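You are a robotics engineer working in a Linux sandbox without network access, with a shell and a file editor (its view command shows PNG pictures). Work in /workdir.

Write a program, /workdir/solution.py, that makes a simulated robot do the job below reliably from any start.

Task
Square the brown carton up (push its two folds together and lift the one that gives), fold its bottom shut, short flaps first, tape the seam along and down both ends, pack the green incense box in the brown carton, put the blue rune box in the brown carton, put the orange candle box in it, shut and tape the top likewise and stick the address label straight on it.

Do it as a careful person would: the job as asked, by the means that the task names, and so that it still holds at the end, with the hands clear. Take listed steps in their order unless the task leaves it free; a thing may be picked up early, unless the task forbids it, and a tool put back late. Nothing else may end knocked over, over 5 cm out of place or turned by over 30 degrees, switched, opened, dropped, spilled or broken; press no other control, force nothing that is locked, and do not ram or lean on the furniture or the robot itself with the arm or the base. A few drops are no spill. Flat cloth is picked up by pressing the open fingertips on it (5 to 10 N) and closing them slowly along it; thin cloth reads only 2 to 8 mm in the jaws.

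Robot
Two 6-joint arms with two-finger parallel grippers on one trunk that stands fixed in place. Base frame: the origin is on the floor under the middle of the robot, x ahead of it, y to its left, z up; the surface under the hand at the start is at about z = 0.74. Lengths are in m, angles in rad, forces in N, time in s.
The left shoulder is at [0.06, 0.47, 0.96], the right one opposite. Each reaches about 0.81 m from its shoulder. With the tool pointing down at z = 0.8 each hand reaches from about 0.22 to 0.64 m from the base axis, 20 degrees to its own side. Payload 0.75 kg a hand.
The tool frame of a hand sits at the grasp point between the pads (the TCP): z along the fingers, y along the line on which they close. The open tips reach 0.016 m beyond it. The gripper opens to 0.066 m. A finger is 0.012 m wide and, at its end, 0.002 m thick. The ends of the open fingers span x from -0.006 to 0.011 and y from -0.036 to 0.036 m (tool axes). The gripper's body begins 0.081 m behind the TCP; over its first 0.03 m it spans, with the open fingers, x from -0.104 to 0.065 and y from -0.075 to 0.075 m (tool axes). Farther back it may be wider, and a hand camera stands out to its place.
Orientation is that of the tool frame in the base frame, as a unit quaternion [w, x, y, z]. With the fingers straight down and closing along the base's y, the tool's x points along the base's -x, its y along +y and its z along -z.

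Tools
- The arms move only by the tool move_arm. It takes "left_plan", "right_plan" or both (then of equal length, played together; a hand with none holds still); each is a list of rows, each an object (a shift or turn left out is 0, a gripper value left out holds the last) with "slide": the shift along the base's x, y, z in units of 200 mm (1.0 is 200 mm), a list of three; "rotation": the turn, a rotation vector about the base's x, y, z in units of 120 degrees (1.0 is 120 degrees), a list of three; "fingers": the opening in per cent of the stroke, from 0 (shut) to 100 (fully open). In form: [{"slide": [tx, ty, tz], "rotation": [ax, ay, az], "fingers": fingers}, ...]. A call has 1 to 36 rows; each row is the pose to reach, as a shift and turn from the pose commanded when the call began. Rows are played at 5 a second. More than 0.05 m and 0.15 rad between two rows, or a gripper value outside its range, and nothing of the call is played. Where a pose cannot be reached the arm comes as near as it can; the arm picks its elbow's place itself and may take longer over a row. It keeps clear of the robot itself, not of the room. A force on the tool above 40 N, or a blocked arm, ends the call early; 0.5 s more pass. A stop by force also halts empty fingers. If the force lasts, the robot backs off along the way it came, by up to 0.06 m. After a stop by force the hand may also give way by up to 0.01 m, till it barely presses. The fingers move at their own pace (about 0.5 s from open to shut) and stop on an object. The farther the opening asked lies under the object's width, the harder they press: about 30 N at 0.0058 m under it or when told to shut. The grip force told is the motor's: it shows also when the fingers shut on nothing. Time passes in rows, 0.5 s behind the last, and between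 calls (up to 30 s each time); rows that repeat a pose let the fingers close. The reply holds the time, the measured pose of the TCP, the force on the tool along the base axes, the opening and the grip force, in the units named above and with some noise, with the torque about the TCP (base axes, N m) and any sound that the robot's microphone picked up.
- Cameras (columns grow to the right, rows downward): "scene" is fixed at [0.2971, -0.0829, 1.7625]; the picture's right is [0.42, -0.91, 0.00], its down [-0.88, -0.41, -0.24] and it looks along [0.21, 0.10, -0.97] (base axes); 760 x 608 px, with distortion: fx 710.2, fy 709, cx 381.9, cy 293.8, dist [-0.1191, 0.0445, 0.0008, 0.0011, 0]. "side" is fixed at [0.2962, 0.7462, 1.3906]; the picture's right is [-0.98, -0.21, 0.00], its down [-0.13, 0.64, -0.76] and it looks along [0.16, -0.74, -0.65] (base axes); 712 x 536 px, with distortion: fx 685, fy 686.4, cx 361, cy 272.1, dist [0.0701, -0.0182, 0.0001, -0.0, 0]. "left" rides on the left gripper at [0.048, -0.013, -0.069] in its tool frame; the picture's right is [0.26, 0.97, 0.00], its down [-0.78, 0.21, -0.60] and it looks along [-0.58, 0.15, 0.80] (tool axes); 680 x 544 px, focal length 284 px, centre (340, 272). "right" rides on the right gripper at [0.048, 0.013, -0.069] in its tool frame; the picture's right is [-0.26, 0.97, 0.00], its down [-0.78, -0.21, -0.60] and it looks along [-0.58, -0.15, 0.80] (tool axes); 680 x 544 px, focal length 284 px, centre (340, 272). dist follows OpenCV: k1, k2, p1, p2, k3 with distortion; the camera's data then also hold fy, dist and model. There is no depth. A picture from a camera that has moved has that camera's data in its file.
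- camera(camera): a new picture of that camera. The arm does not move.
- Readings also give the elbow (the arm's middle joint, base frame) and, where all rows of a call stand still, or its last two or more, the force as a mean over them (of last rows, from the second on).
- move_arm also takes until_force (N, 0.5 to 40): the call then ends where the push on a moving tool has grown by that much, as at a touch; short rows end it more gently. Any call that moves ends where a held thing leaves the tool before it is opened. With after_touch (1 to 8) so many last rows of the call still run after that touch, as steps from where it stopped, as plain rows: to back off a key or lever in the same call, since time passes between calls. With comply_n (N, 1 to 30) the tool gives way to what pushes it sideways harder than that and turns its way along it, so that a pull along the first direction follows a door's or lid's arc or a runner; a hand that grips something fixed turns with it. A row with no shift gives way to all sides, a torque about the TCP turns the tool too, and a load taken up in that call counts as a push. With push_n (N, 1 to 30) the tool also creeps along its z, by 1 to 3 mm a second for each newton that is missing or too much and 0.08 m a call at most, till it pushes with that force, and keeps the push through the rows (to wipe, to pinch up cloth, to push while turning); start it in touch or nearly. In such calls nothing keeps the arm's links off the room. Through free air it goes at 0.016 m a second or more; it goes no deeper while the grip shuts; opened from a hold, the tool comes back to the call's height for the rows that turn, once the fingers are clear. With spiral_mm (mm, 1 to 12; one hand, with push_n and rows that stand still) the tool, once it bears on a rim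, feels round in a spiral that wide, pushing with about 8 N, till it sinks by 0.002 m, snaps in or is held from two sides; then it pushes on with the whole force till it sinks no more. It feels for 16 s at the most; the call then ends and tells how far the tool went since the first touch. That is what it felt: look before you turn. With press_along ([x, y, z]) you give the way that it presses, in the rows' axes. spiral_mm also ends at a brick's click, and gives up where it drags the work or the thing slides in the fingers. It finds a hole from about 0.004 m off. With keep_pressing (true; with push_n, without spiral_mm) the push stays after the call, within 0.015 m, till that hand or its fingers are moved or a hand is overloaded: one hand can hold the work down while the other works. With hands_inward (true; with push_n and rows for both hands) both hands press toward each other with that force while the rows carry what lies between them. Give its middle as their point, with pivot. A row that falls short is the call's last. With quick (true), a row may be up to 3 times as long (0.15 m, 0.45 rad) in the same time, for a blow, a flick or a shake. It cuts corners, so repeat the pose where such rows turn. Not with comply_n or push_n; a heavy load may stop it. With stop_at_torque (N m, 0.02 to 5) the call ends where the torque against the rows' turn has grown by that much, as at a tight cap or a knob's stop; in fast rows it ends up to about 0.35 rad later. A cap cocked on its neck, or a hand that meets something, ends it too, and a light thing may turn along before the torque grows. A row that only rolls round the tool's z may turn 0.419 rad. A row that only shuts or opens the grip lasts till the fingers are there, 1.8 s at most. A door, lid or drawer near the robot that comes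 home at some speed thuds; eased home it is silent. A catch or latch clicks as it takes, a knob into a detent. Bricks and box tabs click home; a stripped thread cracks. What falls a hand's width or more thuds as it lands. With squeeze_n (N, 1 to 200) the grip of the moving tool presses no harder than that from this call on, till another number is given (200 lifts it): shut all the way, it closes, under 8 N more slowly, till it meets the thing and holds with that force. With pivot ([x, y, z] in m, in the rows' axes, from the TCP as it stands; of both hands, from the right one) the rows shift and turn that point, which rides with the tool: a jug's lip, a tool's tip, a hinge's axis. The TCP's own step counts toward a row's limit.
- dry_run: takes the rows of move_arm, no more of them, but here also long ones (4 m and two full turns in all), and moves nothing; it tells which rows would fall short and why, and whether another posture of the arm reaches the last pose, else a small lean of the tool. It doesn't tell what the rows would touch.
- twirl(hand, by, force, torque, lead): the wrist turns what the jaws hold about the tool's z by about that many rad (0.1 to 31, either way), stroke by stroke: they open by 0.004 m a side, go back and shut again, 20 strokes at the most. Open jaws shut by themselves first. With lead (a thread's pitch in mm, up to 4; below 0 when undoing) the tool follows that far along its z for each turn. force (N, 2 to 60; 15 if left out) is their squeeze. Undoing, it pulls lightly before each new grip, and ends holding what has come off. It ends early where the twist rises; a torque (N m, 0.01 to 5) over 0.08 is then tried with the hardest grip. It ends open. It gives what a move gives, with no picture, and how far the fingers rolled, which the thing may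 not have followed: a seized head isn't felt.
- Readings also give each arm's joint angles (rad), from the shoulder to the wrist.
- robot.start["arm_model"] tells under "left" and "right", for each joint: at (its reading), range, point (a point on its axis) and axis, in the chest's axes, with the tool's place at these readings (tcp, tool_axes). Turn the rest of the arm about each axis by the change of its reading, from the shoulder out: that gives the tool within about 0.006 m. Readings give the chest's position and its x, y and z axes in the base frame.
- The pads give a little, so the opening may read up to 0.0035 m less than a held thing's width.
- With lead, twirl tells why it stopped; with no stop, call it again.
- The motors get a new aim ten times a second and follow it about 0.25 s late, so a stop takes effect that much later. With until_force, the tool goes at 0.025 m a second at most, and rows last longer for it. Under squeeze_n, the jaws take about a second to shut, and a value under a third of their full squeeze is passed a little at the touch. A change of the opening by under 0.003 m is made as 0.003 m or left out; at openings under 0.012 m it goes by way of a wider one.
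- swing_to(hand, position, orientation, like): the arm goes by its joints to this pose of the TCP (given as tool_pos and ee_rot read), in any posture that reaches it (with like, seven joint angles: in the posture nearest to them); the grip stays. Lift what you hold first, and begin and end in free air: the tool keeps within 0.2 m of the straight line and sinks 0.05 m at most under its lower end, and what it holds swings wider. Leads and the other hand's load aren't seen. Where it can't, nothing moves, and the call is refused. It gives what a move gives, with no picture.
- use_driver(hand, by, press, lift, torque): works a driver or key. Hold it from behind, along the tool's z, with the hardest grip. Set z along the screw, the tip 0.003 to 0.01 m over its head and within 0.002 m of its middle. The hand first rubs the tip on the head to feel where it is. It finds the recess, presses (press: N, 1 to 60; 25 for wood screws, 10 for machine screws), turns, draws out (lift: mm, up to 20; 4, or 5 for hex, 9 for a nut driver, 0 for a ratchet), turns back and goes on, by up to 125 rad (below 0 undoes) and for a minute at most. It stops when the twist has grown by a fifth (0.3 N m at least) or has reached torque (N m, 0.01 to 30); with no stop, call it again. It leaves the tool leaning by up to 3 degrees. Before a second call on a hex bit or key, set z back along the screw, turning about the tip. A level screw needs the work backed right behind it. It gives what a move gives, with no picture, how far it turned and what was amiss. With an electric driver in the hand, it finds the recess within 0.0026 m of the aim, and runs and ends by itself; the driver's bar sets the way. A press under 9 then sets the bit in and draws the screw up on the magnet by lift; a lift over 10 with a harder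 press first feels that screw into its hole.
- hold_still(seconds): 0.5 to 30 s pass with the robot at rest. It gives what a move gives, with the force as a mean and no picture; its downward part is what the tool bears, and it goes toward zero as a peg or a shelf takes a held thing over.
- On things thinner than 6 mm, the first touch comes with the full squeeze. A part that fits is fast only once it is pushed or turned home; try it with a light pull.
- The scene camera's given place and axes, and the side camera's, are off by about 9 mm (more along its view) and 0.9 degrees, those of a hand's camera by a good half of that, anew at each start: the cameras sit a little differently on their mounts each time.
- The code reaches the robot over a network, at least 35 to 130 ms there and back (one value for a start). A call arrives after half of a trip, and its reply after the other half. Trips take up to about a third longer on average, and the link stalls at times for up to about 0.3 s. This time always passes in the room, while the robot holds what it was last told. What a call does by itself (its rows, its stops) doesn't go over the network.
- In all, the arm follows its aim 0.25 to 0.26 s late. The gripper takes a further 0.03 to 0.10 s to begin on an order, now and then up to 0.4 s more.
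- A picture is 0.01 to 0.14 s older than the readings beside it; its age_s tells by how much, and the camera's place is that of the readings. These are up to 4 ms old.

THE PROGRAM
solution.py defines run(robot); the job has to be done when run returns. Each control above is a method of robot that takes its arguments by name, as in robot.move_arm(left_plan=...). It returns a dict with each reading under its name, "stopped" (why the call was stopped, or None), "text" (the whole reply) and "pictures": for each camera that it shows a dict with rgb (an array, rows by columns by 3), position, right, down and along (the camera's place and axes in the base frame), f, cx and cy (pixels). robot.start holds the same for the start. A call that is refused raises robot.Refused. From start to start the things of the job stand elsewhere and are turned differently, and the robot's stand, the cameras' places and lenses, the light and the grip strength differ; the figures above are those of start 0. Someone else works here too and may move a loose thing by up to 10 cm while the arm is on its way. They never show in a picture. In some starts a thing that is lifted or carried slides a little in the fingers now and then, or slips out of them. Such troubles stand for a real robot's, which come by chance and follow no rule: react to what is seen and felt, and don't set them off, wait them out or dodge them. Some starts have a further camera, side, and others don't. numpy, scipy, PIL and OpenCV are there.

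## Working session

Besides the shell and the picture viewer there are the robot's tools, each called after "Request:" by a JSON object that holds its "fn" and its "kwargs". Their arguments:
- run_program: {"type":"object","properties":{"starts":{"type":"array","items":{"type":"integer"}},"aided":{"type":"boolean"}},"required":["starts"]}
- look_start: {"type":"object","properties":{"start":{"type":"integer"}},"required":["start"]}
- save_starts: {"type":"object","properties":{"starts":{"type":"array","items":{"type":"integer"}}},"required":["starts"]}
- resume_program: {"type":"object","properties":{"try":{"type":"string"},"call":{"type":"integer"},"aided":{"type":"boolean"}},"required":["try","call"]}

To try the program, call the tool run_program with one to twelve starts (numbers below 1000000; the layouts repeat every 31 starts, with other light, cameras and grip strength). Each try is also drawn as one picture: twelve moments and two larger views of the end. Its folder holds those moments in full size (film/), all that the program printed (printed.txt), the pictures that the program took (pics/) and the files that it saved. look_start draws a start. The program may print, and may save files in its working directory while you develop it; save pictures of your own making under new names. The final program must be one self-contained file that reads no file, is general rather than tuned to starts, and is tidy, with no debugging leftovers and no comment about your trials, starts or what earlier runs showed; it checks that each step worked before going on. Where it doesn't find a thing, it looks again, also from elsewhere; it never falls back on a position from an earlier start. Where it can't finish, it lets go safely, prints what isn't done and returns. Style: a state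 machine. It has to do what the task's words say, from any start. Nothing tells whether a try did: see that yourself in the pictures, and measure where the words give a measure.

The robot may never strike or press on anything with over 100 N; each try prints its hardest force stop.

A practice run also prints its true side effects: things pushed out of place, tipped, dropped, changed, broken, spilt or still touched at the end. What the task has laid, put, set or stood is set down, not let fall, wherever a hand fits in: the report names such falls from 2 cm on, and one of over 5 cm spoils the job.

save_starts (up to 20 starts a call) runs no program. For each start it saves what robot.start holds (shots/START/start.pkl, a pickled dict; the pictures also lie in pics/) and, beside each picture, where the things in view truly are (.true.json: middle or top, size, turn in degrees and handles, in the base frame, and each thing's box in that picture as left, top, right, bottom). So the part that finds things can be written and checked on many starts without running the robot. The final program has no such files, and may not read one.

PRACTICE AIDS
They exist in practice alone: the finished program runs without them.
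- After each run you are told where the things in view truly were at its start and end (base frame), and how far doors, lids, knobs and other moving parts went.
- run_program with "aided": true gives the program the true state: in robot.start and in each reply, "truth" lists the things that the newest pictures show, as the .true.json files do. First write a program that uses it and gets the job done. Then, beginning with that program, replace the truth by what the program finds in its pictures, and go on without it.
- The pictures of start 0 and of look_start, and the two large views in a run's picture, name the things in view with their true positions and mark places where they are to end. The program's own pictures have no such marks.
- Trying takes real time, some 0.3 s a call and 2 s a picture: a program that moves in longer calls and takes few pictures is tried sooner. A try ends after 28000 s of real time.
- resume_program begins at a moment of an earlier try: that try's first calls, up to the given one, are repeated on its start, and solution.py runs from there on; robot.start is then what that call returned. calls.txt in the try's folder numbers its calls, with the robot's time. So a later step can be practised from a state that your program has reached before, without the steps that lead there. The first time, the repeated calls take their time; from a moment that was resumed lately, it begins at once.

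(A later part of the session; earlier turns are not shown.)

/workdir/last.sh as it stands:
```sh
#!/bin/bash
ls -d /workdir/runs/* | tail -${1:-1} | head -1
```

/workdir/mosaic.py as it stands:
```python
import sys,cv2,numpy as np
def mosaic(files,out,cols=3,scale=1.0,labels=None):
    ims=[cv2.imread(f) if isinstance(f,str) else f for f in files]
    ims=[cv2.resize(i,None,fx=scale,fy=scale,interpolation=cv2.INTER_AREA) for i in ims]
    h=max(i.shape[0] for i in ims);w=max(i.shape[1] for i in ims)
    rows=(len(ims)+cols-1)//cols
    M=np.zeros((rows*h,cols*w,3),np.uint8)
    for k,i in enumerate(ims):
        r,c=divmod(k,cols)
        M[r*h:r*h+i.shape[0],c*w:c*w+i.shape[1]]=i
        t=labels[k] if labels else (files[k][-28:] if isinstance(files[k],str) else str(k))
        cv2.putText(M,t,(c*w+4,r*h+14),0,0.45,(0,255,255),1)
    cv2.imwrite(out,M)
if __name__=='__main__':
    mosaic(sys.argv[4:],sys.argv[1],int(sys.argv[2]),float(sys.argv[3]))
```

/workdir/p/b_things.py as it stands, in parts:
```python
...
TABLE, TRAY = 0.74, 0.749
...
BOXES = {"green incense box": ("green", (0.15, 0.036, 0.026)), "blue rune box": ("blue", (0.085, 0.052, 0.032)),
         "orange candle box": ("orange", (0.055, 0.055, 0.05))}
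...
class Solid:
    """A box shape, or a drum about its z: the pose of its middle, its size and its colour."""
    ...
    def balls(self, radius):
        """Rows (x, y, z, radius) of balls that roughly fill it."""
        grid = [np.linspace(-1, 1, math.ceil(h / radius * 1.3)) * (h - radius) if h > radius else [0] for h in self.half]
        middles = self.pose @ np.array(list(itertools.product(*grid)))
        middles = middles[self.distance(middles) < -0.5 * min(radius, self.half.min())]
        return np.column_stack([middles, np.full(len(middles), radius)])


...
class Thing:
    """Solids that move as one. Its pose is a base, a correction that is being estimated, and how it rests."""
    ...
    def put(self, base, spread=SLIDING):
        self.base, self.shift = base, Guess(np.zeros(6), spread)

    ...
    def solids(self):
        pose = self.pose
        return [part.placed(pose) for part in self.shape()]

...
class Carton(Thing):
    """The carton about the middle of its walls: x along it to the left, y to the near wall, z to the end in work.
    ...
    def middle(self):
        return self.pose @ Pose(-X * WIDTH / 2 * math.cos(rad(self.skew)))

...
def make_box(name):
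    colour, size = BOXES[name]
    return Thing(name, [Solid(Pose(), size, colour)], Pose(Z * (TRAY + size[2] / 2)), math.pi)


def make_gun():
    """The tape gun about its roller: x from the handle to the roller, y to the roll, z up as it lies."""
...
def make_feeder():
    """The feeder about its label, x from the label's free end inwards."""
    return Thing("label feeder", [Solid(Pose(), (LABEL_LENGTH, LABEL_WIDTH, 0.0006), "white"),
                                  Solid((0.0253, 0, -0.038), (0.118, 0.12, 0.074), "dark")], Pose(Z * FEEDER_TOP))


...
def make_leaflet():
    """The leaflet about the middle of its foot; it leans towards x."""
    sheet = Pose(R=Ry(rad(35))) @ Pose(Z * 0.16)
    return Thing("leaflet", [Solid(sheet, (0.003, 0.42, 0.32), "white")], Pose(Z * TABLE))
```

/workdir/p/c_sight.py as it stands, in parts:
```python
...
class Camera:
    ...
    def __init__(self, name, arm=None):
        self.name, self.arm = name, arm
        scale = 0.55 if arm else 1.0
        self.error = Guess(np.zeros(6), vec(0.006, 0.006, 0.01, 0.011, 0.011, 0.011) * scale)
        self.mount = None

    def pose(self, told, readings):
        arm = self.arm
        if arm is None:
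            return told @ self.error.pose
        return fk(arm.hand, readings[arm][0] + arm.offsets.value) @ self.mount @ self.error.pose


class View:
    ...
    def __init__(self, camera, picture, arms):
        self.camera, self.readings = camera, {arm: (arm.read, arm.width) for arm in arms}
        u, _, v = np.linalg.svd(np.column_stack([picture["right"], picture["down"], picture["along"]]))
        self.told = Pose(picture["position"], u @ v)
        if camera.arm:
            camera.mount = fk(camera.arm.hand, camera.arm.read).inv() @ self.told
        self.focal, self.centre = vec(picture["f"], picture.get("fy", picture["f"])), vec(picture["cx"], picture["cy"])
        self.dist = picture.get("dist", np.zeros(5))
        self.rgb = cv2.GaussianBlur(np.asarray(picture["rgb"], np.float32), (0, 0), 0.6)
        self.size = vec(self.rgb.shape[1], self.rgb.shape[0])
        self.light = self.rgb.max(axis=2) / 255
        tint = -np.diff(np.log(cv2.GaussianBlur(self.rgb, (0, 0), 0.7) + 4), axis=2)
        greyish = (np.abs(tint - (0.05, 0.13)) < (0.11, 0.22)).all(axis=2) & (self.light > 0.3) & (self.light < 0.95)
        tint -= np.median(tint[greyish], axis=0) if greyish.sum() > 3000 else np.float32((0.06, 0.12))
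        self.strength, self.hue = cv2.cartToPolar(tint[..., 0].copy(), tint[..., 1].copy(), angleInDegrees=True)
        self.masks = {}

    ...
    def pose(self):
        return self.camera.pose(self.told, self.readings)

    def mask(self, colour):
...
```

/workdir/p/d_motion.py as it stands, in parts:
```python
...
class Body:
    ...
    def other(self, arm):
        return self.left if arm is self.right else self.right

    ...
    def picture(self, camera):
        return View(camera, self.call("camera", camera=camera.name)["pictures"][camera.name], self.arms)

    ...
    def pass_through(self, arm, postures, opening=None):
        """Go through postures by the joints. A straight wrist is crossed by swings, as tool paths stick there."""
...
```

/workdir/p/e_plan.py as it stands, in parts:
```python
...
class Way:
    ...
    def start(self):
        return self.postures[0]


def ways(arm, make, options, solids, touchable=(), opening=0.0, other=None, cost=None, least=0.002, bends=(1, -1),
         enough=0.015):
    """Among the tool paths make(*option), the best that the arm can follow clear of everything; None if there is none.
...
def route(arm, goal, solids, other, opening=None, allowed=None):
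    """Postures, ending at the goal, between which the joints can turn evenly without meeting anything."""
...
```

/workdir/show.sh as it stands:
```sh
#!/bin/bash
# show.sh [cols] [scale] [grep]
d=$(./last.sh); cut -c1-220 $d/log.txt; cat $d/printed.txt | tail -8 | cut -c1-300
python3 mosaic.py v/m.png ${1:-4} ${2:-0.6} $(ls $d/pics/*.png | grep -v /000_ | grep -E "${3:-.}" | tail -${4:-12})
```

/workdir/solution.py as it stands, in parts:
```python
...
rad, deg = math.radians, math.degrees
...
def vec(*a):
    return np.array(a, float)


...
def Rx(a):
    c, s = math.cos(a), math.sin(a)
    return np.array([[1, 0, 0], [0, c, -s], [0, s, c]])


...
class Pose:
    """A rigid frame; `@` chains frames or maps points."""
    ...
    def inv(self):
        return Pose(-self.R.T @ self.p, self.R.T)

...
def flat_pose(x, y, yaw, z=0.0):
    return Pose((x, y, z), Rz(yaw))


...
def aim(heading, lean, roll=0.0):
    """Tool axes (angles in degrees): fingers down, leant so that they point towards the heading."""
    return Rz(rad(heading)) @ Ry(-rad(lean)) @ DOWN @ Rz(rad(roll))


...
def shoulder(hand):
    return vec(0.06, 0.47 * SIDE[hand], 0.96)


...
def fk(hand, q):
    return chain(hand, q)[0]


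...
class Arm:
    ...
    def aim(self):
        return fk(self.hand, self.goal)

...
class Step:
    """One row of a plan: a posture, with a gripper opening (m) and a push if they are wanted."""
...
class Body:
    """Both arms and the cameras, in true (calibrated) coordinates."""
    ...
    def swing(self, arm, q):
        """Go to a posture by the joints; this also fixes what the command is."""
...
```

View /workdir/v/m.png

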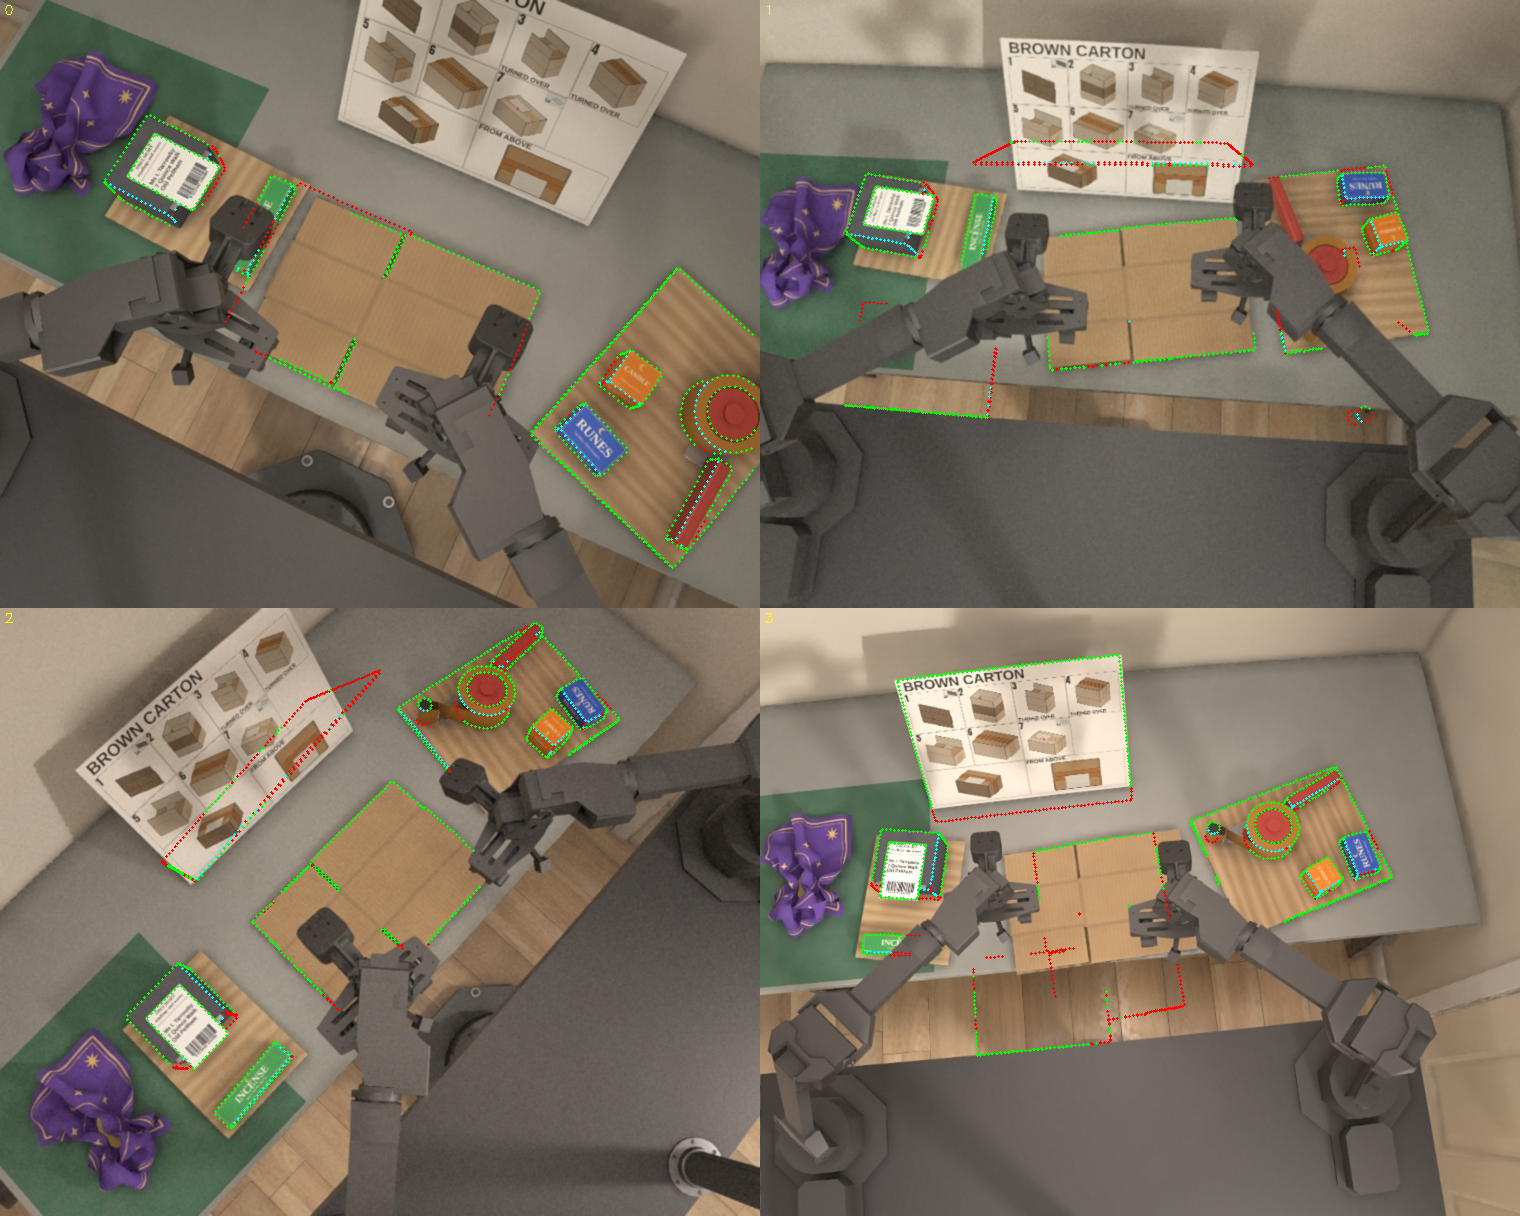

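```bash
cd /workdir; python3 - <<'E'
import re
s=open('p/c_sight.py').read()
s=s.replace('''        self.mount = None

    def pose(self, told, readings):
        arm = self.arm
        if arm is None:
            return told @ self.error.pose
        return fk(arm.hand, readings[arm][0] + arm.offsets.value) @ self.mount @ self.error.pose
''','''        self.mount = None
''')
s=s.replace('''        self.told = Pose(picture["position"], u @ v)
        if camera.arm:
            camera.mount = fk(camera.arm.hand, camera.arm.read).inv() @ self.told
''','''        self.mount = Pose(picture["position"], u @ v)
        if camera.arm:
            camera.mount = self.mount = fk(camera.arm.hand, camera.arm.read).inv() @ self.mount
''')
s=s.replace('''        return self.camera.pose(self.told, self.readings)
''','''        arm, pose = self.camera.arm, self.mount @ self.camera.error.pose
        return fk(arm.hand, self.readings[arm][0] + arm.offsets.value) @ pose if arm else pose
''')
open('p/c_sight.py','w').write(s)
s=open('p/b_things.py').read()
s=s.replace('''Pose(Z * 0.16)
    return Thing("leaflet", [Solid(sheet, (0.003, 0.42, 0.32), "white")]''','''Pose(Z * 0.15)
    return Thing("leaflet", [Solid(sheet, (0.003, 0.42, 0.3), "white")]''')
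open('p/b_things.py','w').write(s)
E
cat > p/f_cell.py <<'E'


# ------------------------------------------------------------------ the workplace

REST = vec(1.1, -0.45, 2.2, 0, 1.1, 0)
STUDIES = ((-10, 30, 0), (-20, 0, 0), (-50, 0, 0), (-50, 10, 90), (-50, 30, 0), (-50, 10, -90), (-80, 35, 0), (-90, 0, 0))


class Cell(Body):
    """The robot among its things: it finds them, keeps track of them and moves between them."""

    def __init__(self, robot):
        super().__init__(robot)
        self.carton, self.gun, self.feeder = Carton(), make_gun(), make_feeder()
        self.boxes = [make_box(name) for name in BOXES]
        self.things = []                # those whose place is known
        self.edge = 0.2                 # of the table, towards the robot

    def obstacles(self, *but):
        furniture = [Solid((self.edge + 0.5, 0, TABLE - 0.05), (1, 3, 0.1)), Solid((-0.1, 0, 0.73), (0.6, 1.6, 0.2))]
        return furniture + [solid for thing in self.things if thing not in but for solid in thing.solids()]

    def travel(self, arm, posture, opening=None, allowed=None):
        self.pass_through(arm, route(arm, posture, self.obstacles(), self.other(arm).balls(), opening, allowed), opening)

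    def rest(self, *arms):
        for arm in arms or self.arms:
            self.travel(arm, REST)

    def sight(self, arm, target, distance, heading, lean, roll):
        """The step from which a hand's camera sees the target just over its fingers."""
        mount, axes = arm.camera.mount, aim(heading * arm.side, lean, roll * arm.side)
        return Step(Pose(target - axes @ (mount @ (Rx(rad(20)) @ Z * distance)), axes))

    def glance(self, arm, target, distance, angles):
        """A picture from a hand's camera, taken at the first of these angles, or a like one, that it can get to."""
        way = ways(arm, lambda *option: [self.sight(arm, target, distance, *option)], angles, self.obstacles(),
                   opening=STROKE, other=self.other(arm).balls(), least=0.025)
        if way is None:
            return None
        self.travel(arm, way.start, STROKE)
        return self.picture(arm.camera)
E
cat > p/z_dbg.py <<'E'


# ---- debugging aids (development builds only)
import pickle, time, traceback
np.set_printoptions(precision=4, suppress=True, linewidth=170)
_LOG = open('log.txt', 'w')
def log(*a): print(*a, file=_LOG); _LOG.flush()
REC, TRUTH, LIVE = [], {}, set()
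def _see(r):
    LIVE.clear()
    for t in r.get('truth', []): TRUTH[t['name']] = t; LIVE.add(t['name'])
_call = Body.call
def _dcall(self, name, **kw):
    try: r = _call(self, name, **kw)
    except Trouble as e: log(len(REC), e); raise
    _see(r)
    REC.append((name, kw.get('camera'), {k: v for k, v in r.items() if k not in ('pictures', 'text')}))
    if r.get('stopped'): log(len(REC), 'STOP', r['stopped'][:150])
    for k in r:
        if 'reach' in k or 'hear' in k: log(len(REC), k, r[k])
    return r
Body.call = _dcall
def tground(t, turn=0): return flat_pose(t['centre'][0], t['centre'][1], rad(t['yaw'] + turn))
def save(robot): pickle.dump(({k: v for k, v in robot.start.items() if k not in ('pictures', 'text')}, REC), open('rec.pkl', 'wb'))
E
cat > ex/d1.py <<'E'
def run(robot):
    _see(robot.start); b = Cell(robot)
    try:
        for a in b.arms: b.swing(a, a.q + vec(0, -0.03, 0, 0, 0, 0))
        b.rest(); b.picture(b.scene)
        b.carton.put(tground(TRUTH['brown carton'], 180)); b.things = [b.carton]
        for x in b.boxes: x.put(tground(TRUTH[x.name])); b.things.append(x)
        b.feeder.put(tground(TRUTH['address label'], 90)); b.things.append(b.feeder)
        if 'red tape gun' in TRUTH: b.gun.put(tground(TRUTH['red tape gun']) @ Pose((0.141, -0.05, 0))); b.things.append(b.gun)
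        c = b.carton.middle.p * (1, 1, 0) + Z * TABLE
        for a in b.arms:
            for h, l, r in STUDIES:
                v = b.glance(a, c + Y * a.side * 0.05, 0.29, [(h, l, r)]) or b.glance(a, c + Y * a.side * 0.05, 0.29, [(h + i, l + j, r) for i in (-15, 0, 15) for j in (10, 20)])
                log(a.hand, h, l, r, v is not None, np.degrees(a.q).round())
            for t in ([b.boxes[0], b.feeder] if a is b.left else b.boxes[1:] + [b.gun]):
                if t in b.things:
                    p = np.mean([s.pose.p for s in t.solids()], 0); h0 = deg(math.atan2(*(p - shoulder(a.hand))[1::-1])) * a.side
                    v = b.glance(a, p, 0.26, [(h0 + i, l, 0) for i in (-20, 0, 20) for l in (0, 20, 40)]); log(t.name, v is not None, np.degrees(a.q).round())
            b.rest(a)
    except Exception: log(traceback.format_exc())
    save(robot)
E
cat > mk.sh <<'E'
#!/bin/bash
cat p/[a-y]_*.py p/z_dbg.py "$@" > solution.py; python3 -m py_compile solution.py
E
./mk.sh ex/d1.py
```

```text
(no output)
```

Request:
{"fn": "run_program", "kwargs": {"starts": [6], "aided": true}}

```text
start 6: the program ran to its end; ended at 76 s after 47 calls; force stops 0; side effects: none; picture: runs/063_start6/film.png
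truly, at the start (base frame, m): brown carton middle [0.465, 0.035, 0.742], turned -90.0 degrees; green incense box middle [0.488, 0.293, 0.762], turned -78.0 degrees; brown carton inside top [0.42, 0.035, 0.818], turned -90.0 degrees; blue rune box middle [0.417, -0.432, 0.765], turned -78.0 degrees; orange candle box middle [0.508, -0.388, 0.774], turned -67.0 degrees; address label middle [0.622, 0.315, 0.824], turned -81.0 degrees; brown carton back bottom flap middle [0.376, -0.115, 0.751], turned to 0.0 degrees (shut 90.0, open 0.0); brown carton left bottom flap middle [0.38, 0.07, 0.748], turned to 0.0 degrees (shut 90.0, open 0.0); brown carton front bottom flap middle [0.376, 0.035, 0.742], turned to 0.0 degrees (shut 90.0, open 0.0); brown carton back wall middle [0.465, -0.115, 0.751], turned to 178.0 degrees (shut 90.0, open 0.0); brown carton left wall middle [0.465, 0.07, 0.748], turned to 2.0 degrees (shut 90.0, open 0.0); brown carton left top flap middle [0.55, 0.07, 0.748], turned to 0.0 degrees (shut 90.0, open 0.0); brown carton back top flap middle [0.554, -0.115, 0.751], turned to 0.0 degrees (shut 90.0, open 0.0); brown carton front top flap middle [0.554, 0.035, 0.742], turned to 0.0 degrees (shut 90.0, open 0.0); order board middle [0.587, 0.309, 0.744], turned -81.0 degrees
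truly, at the end (base frame, m): brown carton middle [0.465, 0.035, 0.742], turned -90.0 degrees; green incense box middle [0.488, 0.293, 0.762], turned -78.0 degrees; brown carton inside top [0.42, 0.035, 0.818], turned -90.0 degrees; blue rune box middle [0.417, -0.432, 0.765], turned -78.0 degrees; orange candle box middle [0.508, -0.388, 0.774], turned -67.0 degrees; address label middle [0.622, 0.315, 0.824], turned -81.0 degrees; brown carton right bottom flap middle [0.38, -0.15, 0.744], turned to -0.0 degrees (shut 90.0, open 0.0); brown carton back bottom flap middle [0.376, -0.115, 0.751], turned to 0.0 degrees (shut 90.0, open 0.0); brown carton left bottom flap middle [0.38, 0.07, 0.748], turned to 0.0 degrees (shut 90.0, open 0.0); brown carton front bottom flap middle [0.376, 0.035, 0.742], turned to 0.0 degrees (shut 90.0, open 0.0); brown carton right wall middle [0.465, -0.15, 0.744], turned to 2.0 degrees (shut 90.0, open 0.0); brown carton back wall middle [0.465, -0.115, 0.751], turned to 178.0 degrees (shut 90.0, open 0.0); brown carton left wall middle [0.465, 0.07, 0.748], turned to 2.0 degrees (shut 90.0, open 0.0)
truly, parts that move: brown carton back bottom flap turns from 90 (shut) to 0 (open) degrees: 0 at the start, 0 to 0 on the way, 0 at the end; brown carton left bottom flap turns from 90 (shut) to 0 (open) degrees: 0 at the start, 0 to 0 on the way, 0 at the end; brown carton front bottom flap turns from 90 (shut) to 0 (open) degrees: 0 at the start, 0 to 0 on the way, 0 at the end; brown carton back wall turns from 90 (shut) to 0 (open) degrees: 178 at the start, 178 to 178 on the way, 178 at the end; brown carton left wall turns from 90 (shut) to 0 (open) degrees: 2 at the start, 2 to 2 on the way, 2 at the end; brown carton left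 top flap turns from 90 (shut) to 0 (open) degrees: 0 at the start, 0 to 0 on the way, 0 at the end; brown carton back top flap turns from 90 (shut) to 0 (open) degrees: 0 at the start, 0 to 0 on the way, 0 at the end; brown carton front top flap turns from 90 (shut) to 0 (open) degrees: 0 at the start, 0 to 0 on the way, 0 at the end
```

```bash
cd /workdir; ./show.sh 6 0.4 . 24
```

```text
left -10 30 0 True [ 68.  27.  88. -32.  53.  74.]
left -20 0 0 True [ 59.  27.  80. -15.  58.  46.]
left -50 0 0 True [55. 22. 87. -8. 52. 24.]
left -50 10 90 True [ 45.  39.  54.   1.  77. -95.]
left -50 30 0 True [ 49.  13. 109.   1.  28.  -2.]
left -50 10 -90 True [52. 44. 44. -1. 82. 92.]
left -80 35 0 True [ 30.  20. 104.  43.  41. -79.]
left -90 0 0 True [ 36.  29.  76.  18.  64. -60.]
green incense box True [ 22.  18.  88.  -0.  74. -20.]
label feeder True [16. 18. 85. -0. 57.  1.]
right -10 30 0 True [ 63.  14. 107. -34.  45.  75.]
right -20 0 0 True [45. 36. 57. -0. 87. 25.]
right -50 0 0 True [43. 35. 59.  0. 86. -7.]
right -50 10 90 True [  38.   27.   75.    2.   69. -102.]
right -50 30 0 True [ 40.   4. 122.  12.  25. -19.]
right -50 10 -90 True [46. 28. 73.  1. 70. 86.]
right -80 35 0 True [ 19.  15. 112.  46.  44. -92.]
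right -90 0 0 True [ 41.  36.  57.   0.  87. -49.]
blue rune box True [  6.  -0. 113.  -0.  67. -20.]
orange candle box True [ 10.  16.  90.  -0.  74. -21.]
```

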